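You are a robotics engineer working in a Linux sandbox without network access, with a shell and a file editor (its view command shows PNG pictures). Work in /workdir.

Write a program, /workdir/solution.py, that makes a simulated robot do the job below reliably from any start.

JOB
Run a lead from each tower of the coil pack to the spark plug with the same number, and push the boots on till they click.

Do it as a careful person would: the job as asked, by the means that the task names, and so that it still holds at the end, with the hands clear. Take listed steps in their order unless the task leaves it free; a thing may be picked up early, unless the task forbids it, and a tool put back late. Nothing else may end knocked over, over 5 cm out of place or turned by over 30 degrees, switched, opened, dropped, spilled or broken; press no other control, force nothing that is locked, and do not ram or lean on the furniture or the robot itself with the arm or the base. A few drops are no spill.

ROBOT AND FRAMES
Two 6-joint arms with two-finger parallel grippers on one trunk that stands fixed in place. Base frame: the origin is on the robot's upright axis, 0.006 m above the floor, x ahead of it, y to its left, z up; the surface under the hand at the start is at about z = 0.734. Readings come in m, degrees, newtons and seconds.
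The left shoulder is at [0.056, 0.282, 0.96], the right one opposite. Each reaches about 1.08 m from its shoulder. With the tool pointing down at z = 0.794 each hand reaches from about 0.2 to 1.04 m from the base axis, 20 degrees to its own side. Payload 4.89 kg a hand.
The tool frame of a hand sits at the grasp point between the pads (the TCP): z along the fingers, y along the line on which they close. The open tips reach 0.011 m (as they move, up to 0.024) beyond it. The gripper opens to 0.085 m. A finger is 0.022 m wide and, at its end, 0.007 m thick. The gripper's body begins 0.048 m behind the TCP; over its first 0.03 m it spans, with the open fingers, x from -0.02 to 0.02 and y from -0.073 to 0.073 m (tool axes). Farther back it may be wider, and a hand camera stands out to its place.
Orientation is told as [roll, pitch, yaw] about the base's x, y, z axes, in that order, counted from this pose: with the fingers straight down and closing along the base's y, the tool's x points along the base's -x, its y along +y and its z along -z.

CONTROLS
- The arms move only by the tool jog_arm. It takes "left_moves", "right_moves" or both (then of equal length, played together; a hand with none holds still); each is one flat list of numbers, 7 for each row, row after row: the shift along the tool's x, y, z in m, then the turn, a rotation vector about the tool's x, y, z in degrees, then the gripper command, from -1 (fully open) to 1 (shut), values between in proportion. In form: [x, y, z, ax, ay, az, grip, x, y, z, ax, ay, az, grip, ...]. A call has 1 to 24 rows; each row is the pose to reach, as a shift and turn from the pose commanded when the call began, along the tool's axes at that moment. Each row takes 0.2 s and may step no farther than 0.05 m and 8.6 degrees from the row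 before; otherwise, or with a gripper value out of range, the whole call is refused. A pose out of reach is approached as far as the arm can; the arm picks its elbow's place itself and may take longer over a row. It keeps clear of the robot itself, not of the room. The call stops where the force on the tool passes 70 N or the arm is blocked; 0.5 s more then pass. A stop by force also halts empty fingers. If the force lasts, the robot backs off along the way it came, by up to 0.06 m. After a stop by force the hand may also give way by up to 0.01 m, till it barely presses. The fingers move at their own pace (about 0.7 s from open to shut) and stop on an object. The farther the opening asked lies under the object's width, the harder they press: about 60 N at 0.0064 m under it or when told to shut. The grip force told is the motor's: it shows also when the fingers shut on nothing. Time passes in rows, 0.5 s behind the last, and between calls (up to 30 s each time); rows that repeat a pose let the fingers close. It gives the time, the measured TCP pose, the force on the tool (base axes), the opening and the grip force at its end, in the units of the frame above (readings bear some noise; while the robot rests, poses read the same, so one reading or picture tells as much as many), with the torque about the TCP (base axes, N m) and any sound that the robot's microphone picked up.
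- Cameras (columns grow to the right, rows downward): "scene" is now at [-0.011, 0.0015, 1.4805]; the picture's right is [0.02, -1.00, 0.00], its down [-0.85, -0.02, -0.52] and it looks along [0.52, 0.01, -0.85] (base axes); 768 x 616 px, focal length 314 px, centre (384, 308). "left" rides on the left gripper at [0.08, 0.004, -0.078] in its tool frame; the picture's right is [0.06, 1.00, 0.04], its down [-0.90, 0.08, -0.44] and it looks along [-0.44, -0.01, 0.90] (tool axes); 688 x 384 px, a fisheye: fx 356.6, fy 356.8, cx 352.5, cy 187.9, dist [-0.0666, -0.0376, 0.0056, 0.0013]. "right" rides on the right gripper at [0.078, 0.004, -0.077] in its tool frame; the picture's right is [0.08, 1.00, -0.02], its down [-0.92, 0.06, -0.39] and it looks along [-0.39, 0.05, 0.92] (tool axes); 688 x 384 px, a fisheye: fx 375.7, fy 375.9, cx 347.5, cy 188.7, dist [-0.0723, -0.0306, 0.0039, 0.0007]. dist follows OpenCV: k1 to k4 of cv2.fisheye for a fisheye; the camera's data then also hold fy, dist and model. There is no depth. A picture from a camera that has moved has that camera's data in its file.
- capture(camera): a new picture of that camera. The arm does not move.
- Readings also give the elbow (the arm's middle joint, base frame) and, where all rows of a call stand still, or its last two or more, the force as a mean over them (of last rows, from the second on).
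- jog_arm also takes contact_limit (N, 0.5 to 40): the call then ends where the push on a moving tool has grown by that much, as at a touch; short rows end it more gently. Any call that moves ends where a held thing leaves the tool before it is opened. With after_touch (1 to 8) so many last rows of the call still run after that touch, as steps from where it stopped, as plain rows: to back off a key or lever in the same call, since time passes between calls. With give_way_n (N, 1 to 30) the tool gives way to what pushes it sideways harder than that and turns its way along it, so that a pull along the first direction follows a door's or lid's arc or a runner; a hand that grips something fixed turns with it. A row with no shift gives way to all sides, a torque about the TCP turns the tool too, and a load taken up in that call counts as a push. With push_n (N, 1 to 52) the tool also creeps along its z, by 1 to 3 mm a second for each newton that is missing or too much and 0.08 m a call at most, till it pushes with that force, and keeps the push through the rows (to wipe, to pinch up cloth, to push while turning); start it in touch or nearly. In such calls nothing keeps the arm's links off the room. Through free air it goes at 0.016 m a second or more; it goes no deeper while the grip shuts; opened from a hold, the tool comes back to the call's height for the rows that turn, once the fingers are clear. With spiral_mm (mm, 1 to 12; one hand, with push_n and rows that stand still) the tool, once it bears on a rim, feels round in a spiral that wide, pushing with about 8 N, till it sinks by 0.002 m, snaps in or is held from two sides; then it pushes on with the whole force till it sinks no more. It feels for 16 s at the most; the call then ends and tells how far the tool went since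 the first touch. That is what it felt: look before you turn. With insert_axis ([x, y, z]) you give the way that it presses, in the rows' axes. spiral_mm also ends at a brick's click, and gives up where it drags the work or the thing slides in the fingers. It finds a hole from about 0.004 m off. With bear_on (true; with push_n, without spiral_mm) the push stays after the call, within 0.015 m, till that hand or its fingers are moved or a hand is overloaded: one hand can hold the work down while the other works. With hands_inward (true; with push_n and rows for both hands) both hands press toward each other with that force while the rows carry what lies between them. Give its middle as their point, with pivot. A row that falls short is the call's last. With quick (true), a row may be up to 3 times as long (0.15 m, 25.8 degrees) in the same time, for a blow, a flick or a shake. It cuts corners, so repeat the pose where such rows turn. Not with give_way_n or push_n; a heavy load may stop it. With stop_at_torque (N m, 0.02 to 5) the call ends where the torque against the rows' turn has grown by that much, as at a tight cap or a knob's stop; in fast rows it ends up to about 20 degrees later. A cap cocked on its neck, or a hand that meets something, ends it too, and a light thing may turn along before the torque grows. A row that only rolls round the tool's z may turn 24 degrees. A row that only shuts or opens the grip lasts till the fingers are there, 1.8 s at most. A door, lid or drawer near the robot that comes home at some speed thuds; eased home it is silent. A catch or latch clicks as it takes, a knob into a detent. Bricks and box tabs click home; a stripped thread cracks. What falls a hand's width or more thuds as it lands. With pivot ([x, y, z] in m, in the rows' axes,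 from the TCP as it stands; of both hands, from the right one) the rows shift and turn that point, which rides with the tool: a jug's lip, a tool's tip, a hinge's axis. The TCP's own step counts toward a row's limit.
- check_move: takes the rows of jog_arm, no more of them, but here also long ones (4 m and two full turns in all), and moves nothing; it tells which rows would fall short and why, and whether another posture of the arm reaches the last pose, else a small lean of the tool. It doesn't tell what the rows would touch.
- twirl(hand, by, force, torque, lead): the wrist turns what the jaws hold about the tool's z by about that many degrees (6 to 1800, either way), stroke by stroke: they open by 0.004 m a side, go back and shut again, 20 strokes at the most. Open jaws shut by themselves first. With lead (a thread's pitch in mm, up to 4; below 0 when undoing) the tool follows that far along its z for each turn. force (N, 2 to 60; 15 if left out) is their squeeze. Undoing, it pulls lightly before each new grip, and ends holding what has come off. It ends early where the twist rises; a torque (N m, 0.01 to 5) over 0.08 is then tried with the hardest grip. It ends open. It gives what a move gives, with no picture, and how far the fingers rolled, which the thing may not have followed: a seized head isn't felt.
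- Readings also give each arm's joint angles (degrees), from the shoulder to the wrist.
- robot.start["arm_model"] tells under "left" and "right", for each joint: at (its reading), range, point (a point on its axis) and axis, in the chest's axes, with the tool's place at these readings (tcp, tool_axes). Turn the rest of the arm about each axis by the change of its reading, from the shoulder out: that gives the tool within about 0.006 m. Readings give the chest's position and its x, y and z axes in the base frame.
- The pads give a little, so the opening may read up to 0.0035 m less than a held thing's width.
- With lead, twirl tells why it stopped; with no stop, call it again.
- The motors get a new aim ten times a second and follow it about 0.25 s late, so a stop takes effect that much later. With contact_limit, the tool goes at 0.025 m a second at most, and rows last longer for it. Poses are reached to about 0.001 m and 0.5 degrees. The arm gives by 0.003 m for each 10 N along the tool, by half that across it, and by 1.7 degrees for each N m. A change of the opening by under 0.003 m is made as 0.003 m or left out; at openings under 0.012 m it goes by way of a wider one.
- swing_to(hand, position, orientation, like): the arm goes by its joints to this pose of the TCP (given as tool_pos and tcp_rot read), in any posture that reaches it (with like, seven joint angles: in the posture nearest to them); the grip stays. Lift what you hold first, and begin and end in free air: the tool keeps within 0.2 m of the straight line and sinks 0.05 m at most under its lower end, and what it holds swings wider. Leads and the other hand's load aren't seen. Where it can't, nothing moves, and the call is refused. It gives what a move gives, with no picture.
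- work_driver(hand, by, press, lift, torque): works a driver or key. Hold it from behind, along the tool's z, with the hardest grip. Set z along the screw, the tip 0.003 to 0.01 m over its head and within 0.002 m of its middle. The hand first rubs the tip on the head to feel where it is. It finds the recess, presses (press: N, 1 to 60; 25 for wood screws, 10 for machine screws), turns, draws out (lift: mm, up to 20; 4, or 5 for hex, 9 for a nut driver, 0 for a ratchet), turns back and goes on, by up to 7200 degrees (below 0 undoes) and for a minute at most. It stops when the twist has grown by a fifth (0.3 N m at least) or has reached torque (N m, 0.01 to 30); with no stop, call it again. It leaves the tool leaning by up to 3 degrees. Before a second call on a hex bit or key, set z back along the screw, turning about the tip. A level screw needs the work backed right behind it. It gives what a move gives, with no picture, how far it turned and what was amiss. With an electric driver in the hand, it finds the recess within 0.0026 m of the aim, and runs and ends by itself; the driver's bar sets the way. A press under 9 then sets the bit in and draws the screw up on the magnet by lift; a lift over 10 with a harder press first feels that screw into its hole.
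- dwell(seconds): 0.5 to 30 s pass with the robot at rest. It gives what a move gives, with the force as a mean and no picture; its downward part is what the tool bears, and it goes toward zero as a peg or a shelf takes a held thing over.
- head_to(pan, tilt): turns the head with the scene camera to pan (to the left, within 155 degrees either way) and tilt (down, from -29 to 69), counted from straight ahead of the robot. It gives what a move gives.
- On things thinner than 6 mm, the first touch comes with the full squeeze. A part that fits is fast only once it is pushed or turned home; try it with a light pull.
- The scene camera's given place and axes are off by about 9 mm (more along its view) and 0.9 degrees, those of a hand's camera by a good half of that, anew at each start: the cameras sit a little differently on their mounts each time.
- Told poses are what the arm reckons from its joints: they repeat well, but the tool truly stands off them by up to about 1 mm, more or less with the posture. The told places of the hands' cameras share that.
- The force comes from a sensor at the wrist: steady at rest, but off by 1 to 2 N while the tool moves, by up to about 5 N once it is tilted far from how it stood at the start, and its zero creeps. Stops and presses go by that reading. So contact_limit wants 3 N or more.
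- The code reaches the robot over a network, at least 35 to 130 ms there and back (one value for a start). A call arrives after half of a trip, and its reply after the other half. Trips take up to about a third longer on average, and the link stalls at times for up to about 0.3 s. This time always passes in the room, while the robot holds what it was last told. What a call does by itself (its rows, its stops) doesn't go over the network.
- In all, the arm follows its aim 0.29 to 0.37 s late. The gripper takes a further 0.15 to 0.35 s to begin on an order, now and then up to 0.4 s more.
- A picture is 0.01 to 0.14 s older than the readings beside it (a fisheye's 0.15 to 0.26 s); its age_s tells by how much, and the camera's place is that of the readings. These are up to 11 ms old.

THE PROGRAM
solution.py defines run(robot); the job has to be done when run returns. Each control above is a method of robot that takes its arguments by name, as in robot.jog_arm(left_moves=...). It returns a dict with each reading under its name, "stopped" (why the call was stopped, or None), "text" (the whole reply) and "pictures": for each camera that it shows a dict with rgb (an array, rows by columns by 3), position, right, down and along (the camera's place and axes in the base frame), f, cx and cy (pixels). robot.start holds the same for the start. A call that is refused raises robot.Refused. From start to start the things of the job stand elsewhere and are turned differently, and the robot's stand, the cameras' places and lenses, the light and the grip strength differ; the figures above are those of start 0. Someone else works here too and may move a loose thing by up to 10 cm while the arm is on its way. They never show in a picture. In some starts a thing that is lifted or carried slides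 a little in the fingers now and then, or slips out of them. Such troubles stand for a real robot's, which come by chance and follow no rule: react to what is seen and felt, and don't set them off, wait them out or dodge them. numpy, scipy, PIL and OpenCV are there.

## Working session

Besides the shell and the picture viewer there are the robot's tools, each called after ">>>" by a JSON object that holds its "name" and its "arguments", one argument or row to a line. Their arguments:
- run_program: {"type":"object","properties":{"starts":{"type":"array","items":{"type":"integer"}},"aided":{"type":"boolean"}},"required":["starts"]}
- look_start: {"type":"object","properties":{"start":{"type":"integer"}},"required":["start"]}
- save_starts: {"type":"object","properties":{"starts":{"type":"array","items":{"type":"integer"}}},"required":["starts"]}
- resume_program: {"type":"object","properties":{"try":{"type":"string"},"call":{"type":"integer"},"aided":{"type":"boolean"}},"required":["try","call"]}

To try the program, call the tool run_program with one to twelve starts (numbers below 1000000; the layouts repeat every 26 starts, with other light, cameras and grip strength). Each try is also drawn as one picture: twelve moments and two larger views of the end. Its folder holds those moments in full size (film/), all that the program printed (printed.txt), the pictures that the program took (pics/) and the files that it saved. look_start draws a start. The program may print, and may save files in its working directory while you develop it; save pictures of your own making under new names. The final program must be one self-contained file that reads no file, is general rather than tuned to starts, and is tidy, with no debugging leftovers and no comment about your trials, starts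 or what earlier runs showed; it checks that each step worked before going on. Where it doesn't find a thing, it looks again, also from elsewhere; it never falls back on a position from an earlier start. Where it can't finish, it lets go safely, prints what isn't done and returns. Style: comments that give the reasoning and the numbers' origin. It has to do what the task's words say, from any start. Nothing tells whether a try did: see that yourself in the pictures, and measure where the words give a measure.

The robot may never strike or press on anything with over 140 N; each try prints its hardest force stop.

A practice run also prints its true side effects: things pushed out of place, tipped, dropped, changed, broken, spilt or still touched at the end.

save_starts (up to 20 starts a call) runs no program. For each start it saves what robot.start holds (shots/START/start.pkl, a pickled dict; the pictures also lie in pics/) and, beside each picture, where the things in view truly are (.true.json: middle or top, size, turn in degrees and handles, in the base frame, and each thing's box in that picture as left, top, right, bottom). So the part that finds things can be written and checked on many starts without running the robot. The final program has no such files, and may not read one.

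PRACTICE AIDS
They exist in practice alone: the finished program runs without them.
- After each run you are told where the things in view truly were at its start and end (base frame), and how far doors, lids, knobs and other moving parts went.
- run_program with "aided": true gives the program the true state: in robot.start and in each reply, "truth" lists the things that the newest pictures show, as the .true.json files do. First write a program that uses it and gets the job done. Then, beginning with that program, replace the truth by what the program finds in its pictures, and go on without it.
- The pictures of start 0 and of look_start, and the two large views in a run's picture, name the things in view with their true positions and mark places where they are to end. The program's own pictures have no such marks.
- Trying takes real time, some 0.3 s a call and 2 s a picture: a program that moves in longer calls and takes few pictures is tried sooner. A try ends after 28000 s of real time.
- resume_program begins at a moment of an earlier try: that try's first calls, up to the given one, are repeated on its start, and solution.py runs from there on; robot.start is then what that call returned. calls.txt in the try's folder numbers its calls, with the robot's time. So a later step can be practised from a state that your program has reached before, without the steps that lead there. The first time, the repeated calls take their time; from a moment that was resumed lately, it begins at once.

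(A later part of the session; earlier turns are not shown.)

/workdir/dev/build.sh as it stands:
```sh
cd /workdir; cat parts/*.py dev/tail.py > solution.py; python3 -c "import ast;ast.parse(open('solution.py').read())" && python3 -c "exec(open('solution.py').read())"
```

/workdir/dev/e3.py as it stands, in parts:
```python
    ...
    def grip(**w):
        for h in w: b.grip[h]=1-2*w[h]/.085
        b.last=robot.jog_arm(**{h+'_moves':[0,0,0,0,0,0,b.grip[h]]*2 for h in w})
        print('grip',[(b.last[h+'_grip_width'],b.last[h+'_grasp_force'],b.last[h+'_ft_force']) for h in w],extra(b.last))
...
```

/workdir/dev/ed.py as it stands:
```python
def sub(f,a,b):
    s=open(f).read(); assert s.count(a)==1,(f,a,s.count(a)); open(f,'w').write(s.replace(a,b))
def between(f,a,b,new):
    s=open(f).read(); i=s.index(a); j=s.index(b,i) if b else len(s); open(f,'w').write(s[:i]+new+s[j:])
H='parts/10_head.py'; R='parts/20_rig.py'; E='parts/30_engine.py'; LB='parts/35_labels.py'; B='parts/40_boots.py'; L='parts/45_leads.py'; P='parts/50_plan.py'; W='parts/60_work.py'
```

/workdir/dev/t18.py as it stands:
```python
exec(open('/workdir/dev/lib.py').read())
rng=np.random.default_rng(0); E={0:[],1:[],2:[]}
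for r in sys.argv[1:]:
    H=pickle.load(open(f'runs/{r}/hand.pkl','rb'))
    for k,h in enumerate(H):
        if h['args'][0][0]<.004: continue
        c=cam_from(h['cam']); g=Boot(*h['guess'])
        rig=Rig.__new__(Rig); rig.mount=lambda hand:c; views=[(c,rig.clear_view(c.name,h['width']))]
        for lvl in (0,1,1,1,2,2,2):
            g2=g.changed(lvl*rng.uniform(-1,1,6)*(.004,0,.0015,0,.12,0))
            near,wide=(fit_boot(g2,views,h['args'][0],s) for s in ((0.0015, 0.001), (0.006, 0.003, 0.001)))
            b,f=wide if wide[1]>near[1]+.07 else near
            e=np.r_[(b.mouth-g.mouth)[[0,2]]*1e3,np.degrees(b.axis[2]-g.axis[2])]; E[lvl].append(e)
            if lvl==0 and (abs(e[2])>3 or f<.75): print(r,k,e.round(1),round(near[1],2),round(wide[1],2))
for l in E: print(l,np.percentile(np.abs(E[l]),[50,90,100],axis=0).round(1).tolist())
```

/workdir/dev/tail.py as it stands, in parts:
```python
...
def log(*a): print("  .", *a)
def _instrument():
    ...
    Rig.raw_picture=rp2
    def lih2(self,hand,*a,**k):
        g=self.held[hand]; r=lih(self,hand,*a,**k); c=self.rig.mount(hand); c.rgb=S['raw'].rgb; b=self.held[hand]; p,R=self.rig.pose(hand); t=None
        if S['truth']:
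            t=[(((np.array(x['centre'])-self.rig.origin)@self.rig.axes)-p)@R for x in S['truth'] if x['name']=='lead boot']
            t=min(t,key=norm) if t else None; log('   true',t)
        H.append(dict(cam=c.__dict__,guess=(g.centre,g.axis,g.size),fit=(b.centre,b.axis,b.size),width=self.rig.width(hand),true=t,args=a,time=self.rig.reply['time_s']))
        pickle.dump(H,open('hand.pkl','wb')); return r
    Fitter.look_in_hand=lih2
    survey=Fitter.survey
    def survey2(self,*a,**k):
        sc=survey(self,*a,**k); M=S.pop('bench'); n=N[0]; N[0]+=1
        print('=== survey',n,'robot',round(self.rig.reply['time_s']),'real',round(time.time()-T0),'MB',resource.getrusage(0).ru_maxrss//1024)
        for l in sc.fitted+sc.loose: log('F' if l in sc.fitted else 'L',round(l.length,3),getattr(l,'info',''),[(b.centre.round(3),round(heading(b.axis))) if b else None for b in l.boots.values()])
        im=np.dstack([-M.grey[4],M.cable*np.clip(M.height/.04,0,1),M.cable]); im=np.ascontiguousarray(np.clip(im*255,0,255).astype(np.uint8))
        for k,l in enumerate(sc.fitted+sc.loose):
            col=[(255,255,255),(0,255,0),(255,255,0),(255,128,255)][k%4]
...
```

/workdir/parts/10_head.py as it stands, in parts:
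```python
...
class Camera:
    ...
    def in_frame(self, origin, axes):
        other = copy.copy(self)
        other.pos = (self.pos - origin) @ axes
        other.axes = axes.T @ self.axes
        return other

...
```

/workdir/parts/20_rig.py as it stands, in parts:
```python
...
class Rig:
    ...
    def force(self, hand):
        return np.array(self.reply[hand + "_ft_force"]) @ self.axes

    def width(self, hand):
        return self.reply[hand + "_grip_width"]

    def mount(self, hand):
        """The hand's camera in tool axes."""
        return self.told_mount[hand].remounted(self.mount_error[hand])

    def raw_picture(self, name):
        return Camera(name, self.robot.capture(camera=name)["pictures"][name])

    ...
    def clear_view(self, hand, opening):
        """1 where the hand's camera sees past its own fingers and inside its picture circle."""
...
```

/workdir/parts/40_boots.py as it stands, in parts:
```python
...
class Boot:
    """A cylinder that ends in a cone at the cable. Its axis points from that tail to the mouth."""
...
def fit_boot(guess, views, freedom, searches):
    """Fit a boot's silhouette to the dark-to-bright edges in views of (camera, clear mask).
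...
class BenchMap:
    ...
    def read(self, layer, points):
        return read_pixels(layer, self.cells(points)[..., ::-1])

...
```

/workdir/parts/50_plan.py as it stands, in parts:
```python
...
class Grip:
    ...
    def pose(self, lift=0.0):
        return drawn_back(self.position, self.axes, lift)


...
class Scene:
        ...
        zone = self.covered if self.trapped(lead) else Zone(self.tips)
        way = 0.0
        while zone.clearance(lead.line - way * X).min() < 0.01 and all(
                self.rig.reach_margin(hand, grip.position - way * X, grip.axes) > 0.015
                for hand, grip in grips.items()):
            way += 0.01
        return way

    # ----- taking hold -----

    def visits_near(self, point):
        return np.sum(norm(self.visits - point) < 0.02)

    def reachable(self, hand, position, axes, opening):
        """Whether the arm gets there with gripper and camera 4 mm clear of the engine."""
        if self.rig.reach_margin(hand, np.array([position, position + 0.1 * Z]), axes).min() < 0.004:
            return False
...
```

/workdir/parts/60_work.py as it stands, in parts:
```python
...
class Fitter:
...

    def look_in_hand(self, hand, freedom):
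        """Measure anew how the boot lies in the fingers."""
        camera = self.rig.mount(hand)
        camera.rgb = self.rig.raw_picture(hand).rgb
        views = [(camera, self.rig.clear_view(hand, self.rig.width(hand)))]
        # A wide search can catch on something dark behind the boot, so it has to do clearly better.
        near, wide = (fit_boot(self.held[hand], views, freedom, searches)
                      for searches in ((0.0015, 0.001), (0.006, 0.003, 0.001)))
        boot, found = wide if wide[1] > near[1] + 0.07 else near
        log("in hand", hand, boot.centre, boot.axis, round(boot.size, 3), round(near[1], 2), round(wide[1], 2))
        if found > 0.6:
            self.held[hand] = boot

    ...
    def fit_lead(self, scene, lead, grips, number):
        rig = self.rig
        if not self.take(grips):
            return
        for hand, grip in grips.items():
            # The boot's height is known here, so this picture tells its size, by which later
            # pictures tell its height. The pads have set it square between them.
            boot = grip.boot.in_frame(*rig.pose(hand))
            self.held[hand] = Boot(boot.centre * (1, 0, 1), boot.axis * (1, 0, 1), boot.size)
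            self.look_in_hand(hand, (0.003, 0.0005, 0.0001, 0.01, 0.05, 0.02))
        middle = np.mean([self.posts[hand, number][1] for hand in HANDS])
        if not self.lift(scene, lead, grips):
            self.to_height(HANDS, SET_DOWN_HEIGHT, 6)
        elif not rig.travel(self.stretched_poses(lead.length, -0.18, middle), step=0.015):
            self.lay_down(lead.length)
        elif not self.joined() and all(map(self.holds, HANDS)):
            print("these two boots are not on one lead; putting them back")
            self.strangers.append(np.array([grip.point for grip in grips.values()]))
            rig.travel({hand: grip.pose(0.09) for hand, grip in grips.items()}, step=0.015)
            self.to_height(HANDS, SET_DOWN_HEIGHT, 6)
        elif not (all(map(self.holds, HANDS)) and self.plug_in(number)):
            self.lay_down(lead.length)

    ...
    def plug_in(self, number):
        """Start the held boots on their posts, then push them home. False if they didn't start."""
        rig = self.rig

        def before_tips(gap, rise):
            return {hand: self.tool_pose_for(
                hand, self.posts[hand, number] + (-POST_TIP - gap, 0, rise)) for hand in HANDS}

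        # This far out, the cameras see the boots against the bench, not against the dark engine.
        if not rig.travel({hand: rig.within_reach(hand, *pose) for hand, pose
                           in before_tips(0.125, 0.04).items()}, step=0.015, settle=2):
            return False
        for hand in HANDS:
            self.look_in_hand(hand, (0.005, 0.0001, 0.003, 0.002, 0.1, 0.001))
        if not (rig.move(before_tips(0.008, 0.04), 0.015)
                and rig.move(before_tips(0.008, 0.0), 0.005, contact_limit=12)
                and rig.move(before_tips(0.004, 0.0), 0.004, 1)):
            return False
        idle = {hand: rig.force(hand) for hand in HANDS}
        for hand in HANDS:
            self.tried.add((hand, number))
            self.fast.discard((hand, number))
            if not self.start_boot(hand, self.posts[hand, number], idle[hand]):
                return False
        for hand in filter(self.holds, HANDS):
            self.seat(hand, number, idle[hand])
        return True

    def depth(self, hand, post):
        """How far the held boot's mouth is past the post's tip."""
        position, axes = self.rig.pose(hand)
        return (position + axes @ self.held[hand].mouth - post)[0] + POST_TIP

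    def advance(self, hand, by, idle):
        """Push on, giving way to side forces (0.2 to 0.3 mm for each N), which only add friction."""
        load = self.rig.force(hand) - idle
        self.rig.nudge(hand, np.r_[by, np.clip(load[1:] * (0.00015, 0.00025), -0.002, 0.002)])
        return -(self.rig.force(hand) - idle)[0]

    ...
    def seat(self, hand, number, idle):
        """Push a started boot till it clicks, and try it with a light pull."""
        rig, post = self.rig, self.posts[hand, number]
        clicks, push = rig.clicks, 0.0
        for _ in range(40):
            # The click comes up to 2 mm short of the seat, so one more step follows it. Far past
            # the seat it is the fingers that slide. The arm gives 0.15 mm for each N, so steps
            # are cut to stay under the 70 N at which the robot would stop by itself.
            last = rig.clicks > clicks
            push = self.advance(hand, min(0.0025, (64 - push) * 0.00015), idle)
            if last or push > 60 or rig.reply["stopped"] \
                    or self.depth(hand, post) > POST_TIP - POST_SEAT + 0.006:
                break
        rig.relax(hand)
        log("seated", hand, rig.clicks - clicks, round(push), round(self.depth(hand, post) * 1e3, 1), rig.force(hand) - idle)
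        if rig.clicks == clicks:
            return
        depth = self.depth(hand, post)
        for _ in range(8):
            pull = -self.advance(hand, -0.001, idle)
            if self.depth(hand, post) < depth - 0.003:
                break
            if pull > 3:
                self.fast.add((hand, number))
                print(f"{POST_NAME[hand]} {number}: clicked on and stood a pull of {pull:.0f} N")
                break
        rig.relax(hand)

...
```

View /workdir/view/a.jpg

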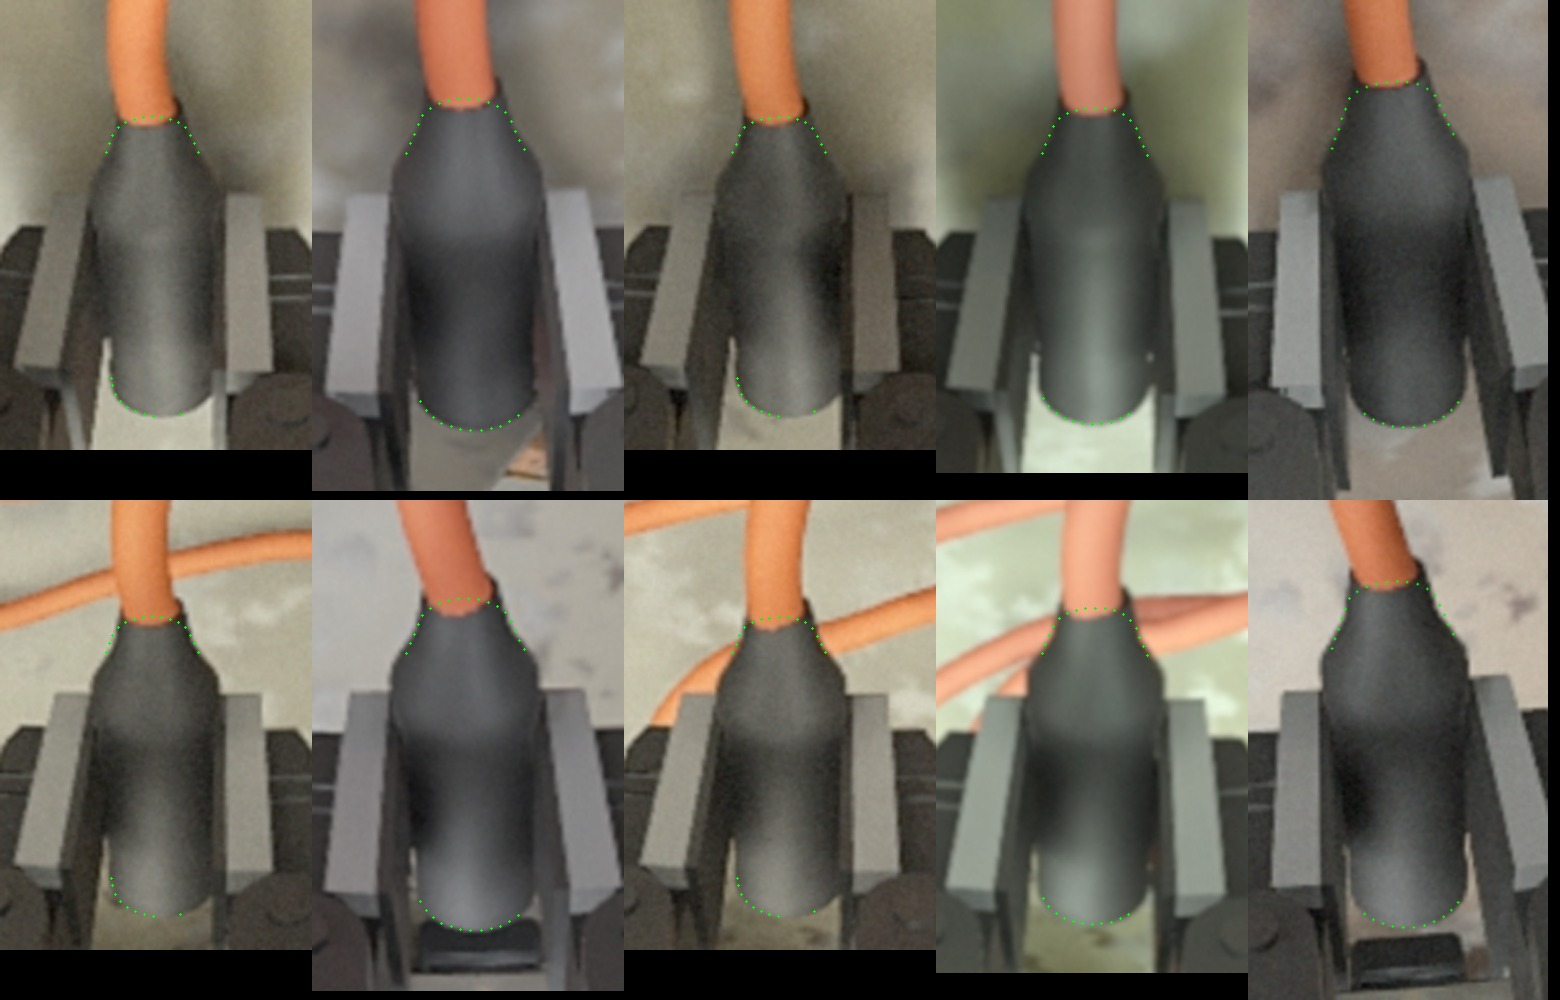

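```bash
cd /workdir && python3 - <<'EOF'
exec(open('dev/ed.py').read())
between(W,"    def look_in_hand","    # ----- taking hold",'''    def look_in_hand(self, hand):
        """The view that the hand's camera has of what the fingers hold, in tool axes."""
        camera = self.rig.mount(hand)
        camera.rgb = self.rig.raw_picture(hand).rgb
        return [(camera, self.rig.clear_view(hand, self.rig.width(hand)))]

    def measure_hold(self, hand, boot):
        """Note how a boot that was just taken lies in the fingers, which have set it square.

        Its height is known here, so the picture tells its size; by that, later ones tell its height.
        """
        boot = boot.in_frame(*self.rig.pose(hand))
        guess = Boot(boot.centre * (1, 0, 1), boot.axis * (1, 0, 1), boot.size)
        boot, found = fit_boot(guess, self.look_in_hand(hand),
                               (0.003, 0.0005, 0.0001, 0.01, 0.05, 0.02), (0.003, 0.001))
        log("in hand", hand, boot.centre, boot.axis, round(boot.size, 3), round(found, 2))
        self.held[hand] = boot if found > 0.6 else guess

    def check_hold(self, hand):
        """See whether the boot has slid in the fingers since, and if so, where to."""
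        view, freedom = self.look_in_hand(hand), np.array([0.005, 0.0001, 0.003, 0.002, 0.1, 0.001])
        unmoved = fit_boot(self.held[hand], view, freedom / 100, (0.002,))[1]
        boot, found = fit_boot(self.held[hand], view, freedom, (0.006, 0.003, 0.001))
        log("in hand", hand, boot.centre, boot.axis, round(unmoved, 2), round(found, 2))
        # So wide a search can catch on something dark behind the boot: it has to do clearly better.
        if found > max(0.55, unmoved + 0.15):
            print(f"the boot has slid in the {hand} hand")
            self.held[hand] = boot

''')
between(W,"            # The boot's height is known here, so this","        middle = np.mean","            self.measure_hold(hand, grip.boot)\n")
sub(W,"self.look_in_hand(hand, (0.005, 0.0001, 0.003, 0.002, 0.1, 0.001))","self.check_hold(hand)")
between('dev/tail.py',"    def lih2(","    Fitter.look_in_hand=lih2",'''    def lih2(self,hand):
        g=self.held.get(hand); r=lih(self,hand); p,R=self.rig.pose(hand); t=None
        if S['truth']:
            t=[(((np.array(x['centre'])-self.rig.origin)@self.rig.axes)-p)@R for x in S['truth'] if x['name']=='lead boot']
            t=min(t,key=norm) if t else None; log('   true',t)
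        H.append(dict(cam=r[0][0].__dict__,guess=g and (g.centre,g.axis,g.size),width=self.rig.width(hand),true=t,time=self.rig.reply['time_s']))
        pickle.dump(H,open('hand.pkl','wb')); return r
''')
sub('dev/t18.py','''near,wide=(fit_boot(g2,views,h['args'][0],s) for s in ((0.0015, 0.001), (0.006, 0.003, 0.001)))
            b,f=wide if wide[1]>near[1]+.07 else near''','''near=fit_boot(g2,views,np.array(h['args'][0])/100,(.002,)); wide=fit_boot(g2,views,h['args'][0],(0.006, 0.003, 0.001))
            b,f=wide if wide[1]>max(.55,near[1]+.15) else near''')
sub(W,'''            push = self.advance(hand, min(0.0025, (64 - push) * 0.00015), idle)
''','''            push = self.advance(hand, min(0.0025, (64 - push) * 0.00015), idle)
            log("seat", hand, round(self.depth(hand, post) * 1e3, 1), rig.force(hand) - idle)
''')
EOF
python3 dev/t18.py 015_start2 015_start12 015_start19; sh dev/build.sh; rm -rf runs/015_start{0,1,10,3,4,5,6,8}/pics
```

```text
015_start2 3 [-0. -0.  0.] 0.68 0.6
015_start2 10 [  0.9 -10.5 -12.2] 0.37 0.76
015_start2 11 [ 0. -0. -0.] 0.66 0.74
015_start2 14 [-0. -0.  0.] 0.71 0.71
015_start2 15 [-0. -0. -0.] 0.56 0.56
015_start2 18 [-0. -0. -0.] 0.61 0.75
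015_start2 19 [-0. -0. -0.] 0.66 0.78
015_start12 7 [-0. -0. -0.] 0.64 0.71
015_start12 11 [-0. -0. -0.] 0.61 0.68
015_start12 15 [-0. -0. -0.] 0.61 0.61
0 [[0.0, 0.0, 0.0], [0.0, 0.0, 0.0], [0.9, 10.5, 12.2]]
1 [[0.6, 0.4, 1.4], [1.4, 2.0, 4.3], [3.1, 10.2, 13.2]]
2 [[1.0, 0.7, 2.3], [2.2, 2.5, 7.0], [6.8, 10.2, 19.1]]
```

>>> {"name": "run_program", "arguments": {
  "starts": [26,35,44,27,29,30,31,32]
}}

```text
start 26: the program ran to its end; ended at 1167 s after 889 calls; force stops 0; side effects: wj lead1 a on the floor; wj lead1 b on the floor; picture: runs/020_start26/film.png
truly, at the start (base frame, m): plug lead middle [0.219, -0.092, 0.736]; lead boot middle [0.226, 0.168, 0.744], turned 9.0 degrees; lead boot middle [0.277, -0.349, 0.743], turned -162.0 degrees; plug lead middle [0.393, -0.041, 0.739]; lead boot middle [0.352, 0.221, 0.743], turned 15.0 degrees; lead boot middle [0.408, -0.306, 0.743], turned -2.0 degrees; plug lead middle [0.327, 0.087, 0.739]; lead boot middle [0.277, 0.343, 0.743], turned -159.0 degrees; lead boot middle [0.304, -0.175, 0.743], turned -14.0 degrees; plug lead middle [0.452, 0.084, 0.739]; lead boot middle [0.428, 0.264, 0.743], turned -12.0 degrees; lead boot middle [0.515, -0.086, 0.743], turned 16.0 degrees; lead chart middle [0.755, -0.308, 0.86], turned -85.0 degrees
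truly, at the end (base frame, m): plug lead middle [0.371, -0.12, 0.774]; lead boot middle [0.484, 0.049, 0.794], turned -129.0 degrees; lead boot middle [0.478, -0.291, 0.794], turned -50.0 degrees; plug lead middle [0.386, 0.02, 0.783]; lead boot middle [0.487, 0.209, 0.794], turned 41.0 degrees; lead boot middle [0.48, -0.171, 0.794], turned 30.0 degrees; plug lead middle [0.391, -0.126, 0.782]; lead boot middle [0.482, -0.031, 0.794], turned -98.0 degrees; lead boot middle [0.479, -0.211, 0.794], turned 104.0 degrees; lead chart middle [0.755, -0.308, 0.86], turned -85.0 degrees
                                                                                                                                                                                                                                                                                                                                                                                                                                                                                                                                                                                                                                                                                                                                                                                                                                                                                                                                                                                                                                                                                                                                                                                                                                                                                                                                                                                                                                                                                                                                                                                                                                                                                                                                                                                                                                                                                 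                                                                                                                                                                                                                                                                                                                                                                                                                                                                                                                                                                                                                                                                                                                 .

start 35: the program ran to its end; ended at 596 s after 486 calls; force stops 0; side effects: none; picture: runs/020_start35/film.png
truly, at the start (base frame, m): plug lead middle [0.135, 0.045, 0.107]; lead boot middle [0.141, 0.114, 0.056], turned -161.0 degrees; lead boot middle [0.124, 0.209, 0.056], turned 41.0 degrees; plug lead middle [0.379, -0.061, 0.751]; lead boot middle [0.316, 0.197, 0.754], turned -166.0 degrees; lead boot middle [0.435, -0.319, 0.754], turned -170.0 degrees; plug lead middle [0.402, 0.014, 0.754]; lead boot middle [0.438, 0.276, 0.754], turned 166.0 degrees; lead boot middle [0.413, -0.249, 0.763], turned 18.0 degrees; plug lead middle [0.518, -0.025, 0.75]; lead boot middle [0.511, 0.161, 0.754], turned 5.0 degrees; lead boot middle [0.521, -0.211, 0.754], turned 4.0 degrees
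truly, at the end (base frame, m): plug lead middle [0.403, 0.098, 0.799]; lead boot middle [0.494, 0.292, 0.805], turned 93.0 degrees; lead boot middle [0.512, -0.087, 0.805], turned 92.0 degrees; plug lead middle [0.399, -0.043, 0.786]; lead boot middle [0.501, 0.132, 0.805], turned -160.0 degrees; lead boot middle [0.517, -0.207, 0.805], turned 57.0 degrees; plug lead middle [0.518, -0.025, 0.75]; lead boot middle [0.511, 0.161, 0.754], turned 5.0 degrees; lead boot middle [0.521, -0.211, 0.754], turned 4.0 degrees; lead chart middle [0.793, -0.169, 0.877], turned -82.0 degrees
                                                                                                                                                                                                                                                                                                                                                                                                                                                                                                                                                                                                                                                                                                                                                                                                                                                                                                                                                                                                                                                                                                                                                                                                                                                                                                                                                                                                                                                                                                                                                                                                                                                                                                                                                                                                                                                                                    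                                                                                                                                                                                                                                                                                                                                                                                                                                                                                                                                                                                                                                                                                                              .

start 44: the program ran to its end; ended at 641 s after 533 calls; force stops 0; side effects: none; picture: runs/020_start44/film.png
truly, at the start (base frame, m): plug lead middle [0.387, -0.039, 0.74]; lead boot middle [0.446, 0.219, 0.744], turned 156.0 degrees; lead boot middle [0.376, -0.303, 0.744], turned -176.0 degrees; plug lead middle [0.451, -0.145, 0.74]; lead boot middle [0.469, 0.12, 0.744], turned 176.0 degrees; lead boot middle [0.391, -0.402, 0.744], turned -25.0 degrees; plug lead middle [0.545, -0.276, 0.74]; lead boot middle [0.492, -0.028, 0.744], turned -153.0 degrees; lead boot middle [0.465, -0.513, 0.744], turned -39.0 degrees; plug lead middle [0.613, -0.105, 0.741]; lead boot middle [0.617, 0.083, 0.745], turned 159.0 degrees; lead boot middle [0.634, -0.291, 0.745], turned 18.0 degrees
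truly, at the end (base frame, m): plug lead middle [0.486, -0.213, 0.787]; lead boot middle [0.607, -0.036, 0.795], turned 45.0 degrees; lead boot middle [0.562, -0.413, 0.795], turned -138.0 degrees; plug lead middle [0.496, -0.134, 0.783]; lead boot middle [0.617, 0.043, 0.795], turned 56.0 degrees; lead boot middle [0.571, -0.333, 0.795], turned -97.0 degrees; plug lead middle [0.468, -0.272, 0.775]; lead boot middle [0.598, -0.115, 0.795], turned 81.0 degrees; lead boot middle [0.557, -0.452, 0.795], turned 85.0 degrees; plug lead middle [0.483, -0.277, 0.782]; lead boot middle [0.588, -0.195, 0.795], turned 82.0 degrees; lead boot middle [0.567, -0.373, 0.795], turned 84.0 degrees
                                                                                                                                                                                                                                                                                                                                                                                                                                                                                                                                                                                                                                                                                                                                                                                                                                                                                                                                                                                                                                                                                                                                                                                                                                                                                                                                                                                                                                                                                                                                                                                                                                                                                                                                                                        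                                                                                                                                                                                                                                                                                                                                                                                                                                                                                                                                                                                                                                                                                                                                                                                                                          .

start 27: the program ran to its end; ended at 899 s after 726 calls; force stops 0; side effects: none; picture: runs/020_start27/film.png
truly, at the start (base frame, m): plug lead middle [0.347, 0.028, 0.753]; lead boot middle [0.425, 0.278, 0.757], turned 153.0 degrees; lead boot middle [0.334, -0.232, 0.757], turned -173.0 degrees; plug lead middle [0.397, -0.101, 0.753]; lead boot middle [0.473, 0.153, 0.757], turned 161.0 degrees; lead boot middle [0.356, -0.361, 0.757], turned 178.0 degrees; plug lead middle [0.579, -0.007, 0.753]; lead boot middle [0.573, 0.257, 0.757], turned -172.0 degrees; lead boot middle [0.557, -0.27, 0.757], turned 172.0 degrees; plug lead middle [0.515, -0.172, 0.753]; lead boot middle [0.539, 0.011, 0.757], turned -10.0 degrees; lead boot middle [0.511, -0.356, 0.757], turned -177.0 degrees; lead chart middle [0.77, -0.395, 0.89], turned -112.0 degrees
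truly, at the end (base frame, m): plug lead middle [0.482, -0.055, 0.798]; lead boot middle [0.615, 0.116, 0.808], turned 76.0 degrees; lead boot middle [0.544, -0.257, 0.809], turned -69.0 degrees; plug lead middle [0.498, 0.025, 0.797]; lead boot middle [0.63, 0.194, 0.808], turned 72.0 degrees; lead boot middle [0.559, -0.178, 0.808], turned -168.0 degrees; plug lead middle [0.461, -0.109, 0.788]; lead boot middle [0.6, 0.037, 0.808], turned -119.0 degrees; lead boot middle [0.537, -0.296, 0.808], turned -84.0 degrees; plug lead middle [0.479, -0.112, 0.804]; lead boot middle [0.585, -0.041, 0.808], turned -101.0 degrees; lead boot middle [0.552, -0.218, 0.808], turned -100.0 degrees
                                                                                                                                                                                                                                                                                                                                                                                                                                                                                                                                                                                                                                                                                                                                                                                                                                                                                                                                                                                                                                                                                                                                                                                                                                                                                                                                                                                                                                                                                                                                                                                                                                                                                                                                                                       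                                                                                                                                                                                                                                                                                                                                                                                                                                                                                                                                                                                                                                                                                                                                                                                                                           .

start 29: the program ran to its end; ended at 613 s after 516 calls; force stops 1, the hardest at 70 N; side effects: none; picture: runs/020_start29/film.png
truly, at the start (base frame, m): plug lead middle [0.47, -0.097, 0.744]; lead boot middle [0.402, 0.157, 0.748], turned -160.0 degrees; lead boot middle [0.477, -0.359, 0.748], turned -7.0 degrees; plug lead middle [0.493, -0.022, 0.744]; lead boot middle [0.423, 0.235, 0.748], turned -166.0 degrees; lead boot middle [0.562, -0.279, 0.748], turned -168.0 degrees; plug lead middle [0.537, -0.102, 0.747]; lead boot middle [0.497, 0.153, 0.748], turned -4.0 degrees; lead boot middle [0.671, -0.322, 0.748], turned -135.0 degrees; plug lead middle [0.711, -0.146, 0.744]; lead boot middle [0.593, -0.004, 0.748], turned -149.0 degrees; lead boot middle [0.791, -0.309, 0.748], turned -177.0 degrees
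truly, at the end (base frame, m): plug lead middle [0.56, -0.003, 0.79]; lead boot middle [0.61, 0.204, 0.799], turned 105.0 degrees; lead boot middle [0.699, -0.165, 0.799], turned 73.0 degrees; plug lead middle [0.579, -0.082, 0.784]; lead boot middle [0.628, 0.126, 0.799], turned 176.0 degrees; lead boot middle [0.718, -0.243, 0.799], turned 107.0 degrees; plug lead middle [0.582, -0.144, 0.776]; lead boot middle [0.648, 0.048, 0.799], turned -75.0 degrees; lead boot middle [0.728, -0.282, 0.799], turned -140.0 degrees; plug lead middle [0.6, -0.143, 0.789]; lead boot middle [0.667, -0.029, 0.799], turned -35.0 degrees; lead boot middle [0.709, -0.204, 0.799], turned -78.0 degrees
                                                                                                                                                                                                                                                                                                                                                                                                                                                                                                                                                                                                                                                                                                                                                                                                                                                                                                                                                                                                                                                                                                                                                                                                                                                                                                                                                                                                                                                                                                                                                                                                                                                                                                                                                                          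                                                                                                                                                                                                                                                                                                                                                                                                                                                                                                                                                                                                                                                                                                                                                                                                                        .

start 30: the program ran to its end; ended at 1128 s after 904 calls; force stops 0; side effects: none; picture: runs/020_start30/film.png
truly, at the start (base frame, m): plug lead middle [0.496, 0.116, 0.748]; lead boot middle [0.564, 0.365, 0.75], turned 158.0 degrees; lead boot middle [0.378, -0.114, 0.752], turned -102.0 degrees; plug lead middle [0.451, -0.037, 0.746]; lead boot middle [0.5, 0.224, 0.75], turned 169.0 degrees; lead boot middle [0.402, -0.297, 0.75], turned -8.0 degrees; plug lead middle [0.504, -0.118, 0.746]; lead boot middle [0.613, 0.113, 0.75], turned -40.0 degrees; lead boot middle [0.506, -0.372, 0.75], turned -168.0 degrees; plug lead middle [0.642, -0.226, 0.746]; lead boot middle [0.643, -0.043, 0.75], turned -175.0 degrees; lead boot middle [0.604, -0.406, 0.75], turned -17.0 degrees; lead chart middle [0.821, -0.446, 0.87], turned -98.0 degrees
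truly, at the end (base frame, m): plug lead middle [0.506, -0.134, 0.79]; lead boot middle [0.635, 0.017, 0.801], turned -100.0 degrees; lead boot middle [0.59, -0.319, 0.801], turned -96.0 degrees; plug lead middle [0.534, 0.002, 0.79]; lead boot middle [0.656, 0.176, 0.801], turned 84.0 degrees; lead boot middle [0.606, -0.2, 0.801], turned 81.0 degrees; plug lead middle [0.52, -0.079, 0.791]; lead boot middle [0.646, 0.097, 0.801], turned -50.0 degrees; lead boot middle [0.595, -0.279, 0.802], turned 75.0 degrees; plug lead middle [0.522, -0.14, 0.786]; lead boot middle [0.624, -0.062, 0.801], turned -97.0 degrees; lead boot middle [0.6, -0.24, 0.801], turned -99.0 degrees
                                                                                                                                                                                                                                                                                                                                                                                                                                                                                                                                                                                                                                                                                                                                                                                                                                                                                                                                                                                                                                                                                                                                                                                                                                                                                                                                                                                                                                                                                                                                                                                                                                                                                                                                                                                  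                                                                                                                                                                                                                                                                                                                                                                                                                                                                                                                                                                                                                                                                                                                                                                                                                .

start 31: the program ran to its end; ended at 1271 s after 945 calls; force stops 0; side effects: none; picture: runs/020_start31/film.png
truly, at the start (base frame, m): plug lead middle [0.33, -0.116, 0.74]; lead boot middle [0.45, 0.107, 0.744], turned -50.0 degrees; lead boot middle [0.287, -0.372, 0.744], turned -171.0 degrees; plug lead middle [0.402, -0.319, 0.739]; lead boot middle [0.405, -0.054, 0.744], turned 172.0 degrees; lead boot middle [0.439, -0.581, 0.744], turned -169.0 degrees; plug lead middle [0.528, -0.106, 0.739]; lead boot middle [0.552, 0.159, 0.744], turned 174.0 degrees; lead boot middle [0.503, -0.371, 0.744], turned 167.0 degrees; plug lead middle [0.486, -0.194, 0.742]; lead boot middle [0.587, -0.039, 0.744], turned -43.0 degrees; lead boot middle [0.417, -0.365, 0.744], turned 166.0 degrees
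truly, at the end (base frame, m): plug lead middle [0.425, -0.237, 0.785]; lead boot middle [0.561, -0.067, 0.794], turned -88.0 degrees; lead boot middle [0.486, -0.438, 0.795], turned -99.0 degrees; plug lead middle [0.442, -0.156, 0.78]; lead boot middle [0.576, 0.012, 0.794], turned -86.0 degrees; lead boot middle [0.502, -0.36, 0.794], turned -114.0 degrees; plug lead middle [0.404, -0.291, 0.771]; lead boot middle [0.545, -0.145, 0.794], turned 44.0 degrees; lead boot middle [0.478, -0.478, 0.794], turned 133.0 degrees; plug lead middle [0.421, -0.299, 0.784]; lead boot middle [0.529, -0.223, 0.795], turned -113.0 degrees; lead boot middle [0.494, -0.4, 0.794], turned -120.0 degrees
                                                                                                                                                                                                                                                                                                                                                                                                                                                                                                                                                                                                                                                                                                                                                                                                                                                                                                                                                                                                                                                                                                                                                                                                                                                                                                                                                                                                                                                                                                                                                                                                                                                                                                                                                                     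                                                                                                                                                                                                                                                                                                                                                                                                                                                                                                                                                                                                                                                                                                                                                                                                                             .

start 32: the program ran to its end; ended at 1320 s after 989 calls; force stops 0; side effects: none; picture: runs/020_start32/film.png
truly, at the start (base frame, m): plug lead middle [0.485, 0.152, 0.753]; lead boot middle [0.408, 0.405, 0.751], turned -166.0 degrees; lead boot middle [0.598, -0.088, 0.751], turned 29.0 degrees; plug lead middle [0.515, -0.01, 0.75]; lead boot middle [0.507, 0.254, 0.751], turned -173.0 degrees; lead boot middle [0.498, -0.274, 0.751], turned -6.0 degrees; plug lead middle [0.493, 0.03, 0.75]; lead boot middle [0.404, 0.275, 0.752], turned -164.0 degrees; lead boot middle [0.54, -0.214, 0.751], turned -30.0 degrees; plug lead middle [0.491, -0.327, 0.748]; lead boot middle [0.53, -0.508, 0.752], turned 27.0 degrees; lead boot middle [0.468, -0.143, 0.751], turned -178.0 degrees; lead chart middle [0.806, -0.293, 0.879], turned -99.0 degrees
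truly, at the end (base frame, m): plug lead middle [0.441, -0.083, 0.783]; lead boot middle [0.548, 0.09, 0.802], turned -92.0 degrees; lead boot middle [0.554, -0.25, 0.802], turned -86.0 degrees; plug lead middle [0.451, -0.022, 0.798]; lead boot middle [0.546, 0.17, 0.803], turned 92.0 degrees; lead boot middle [0.553, -0.21, 0.803], turned 94.0 degrees; plug lead middle [0.452, 0.057, 0.793]; lead boot middle [0.544, 0.249, 0.802], turned 90.0 degrees; lead boot middle [0.552, -0.13, 0.802], turned 91.0 degrees; plug lead middle [0.46, -0.084, 0.79]; lead boot middle [0.553, -0.17, 0.802], turned 75.0 degrees; lead boot middle [0.549, 0.01, 0.803], turned -168.0 degrees
                                                                                                                                                                                                                                                                                                                                                                                                                                                                                                                                                                                                                                                                                                                                                                                                                                                                                                                                                                                                                                                                                                                                                                                                                                                                                                                                                                                                                                                                                                                                                                                                                                                                                                                                                                                    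                                                                                                                                                                                                                                                                                                                                                                                                                                                                                                                                                                                                                                                                                                                                                                                                              .
```

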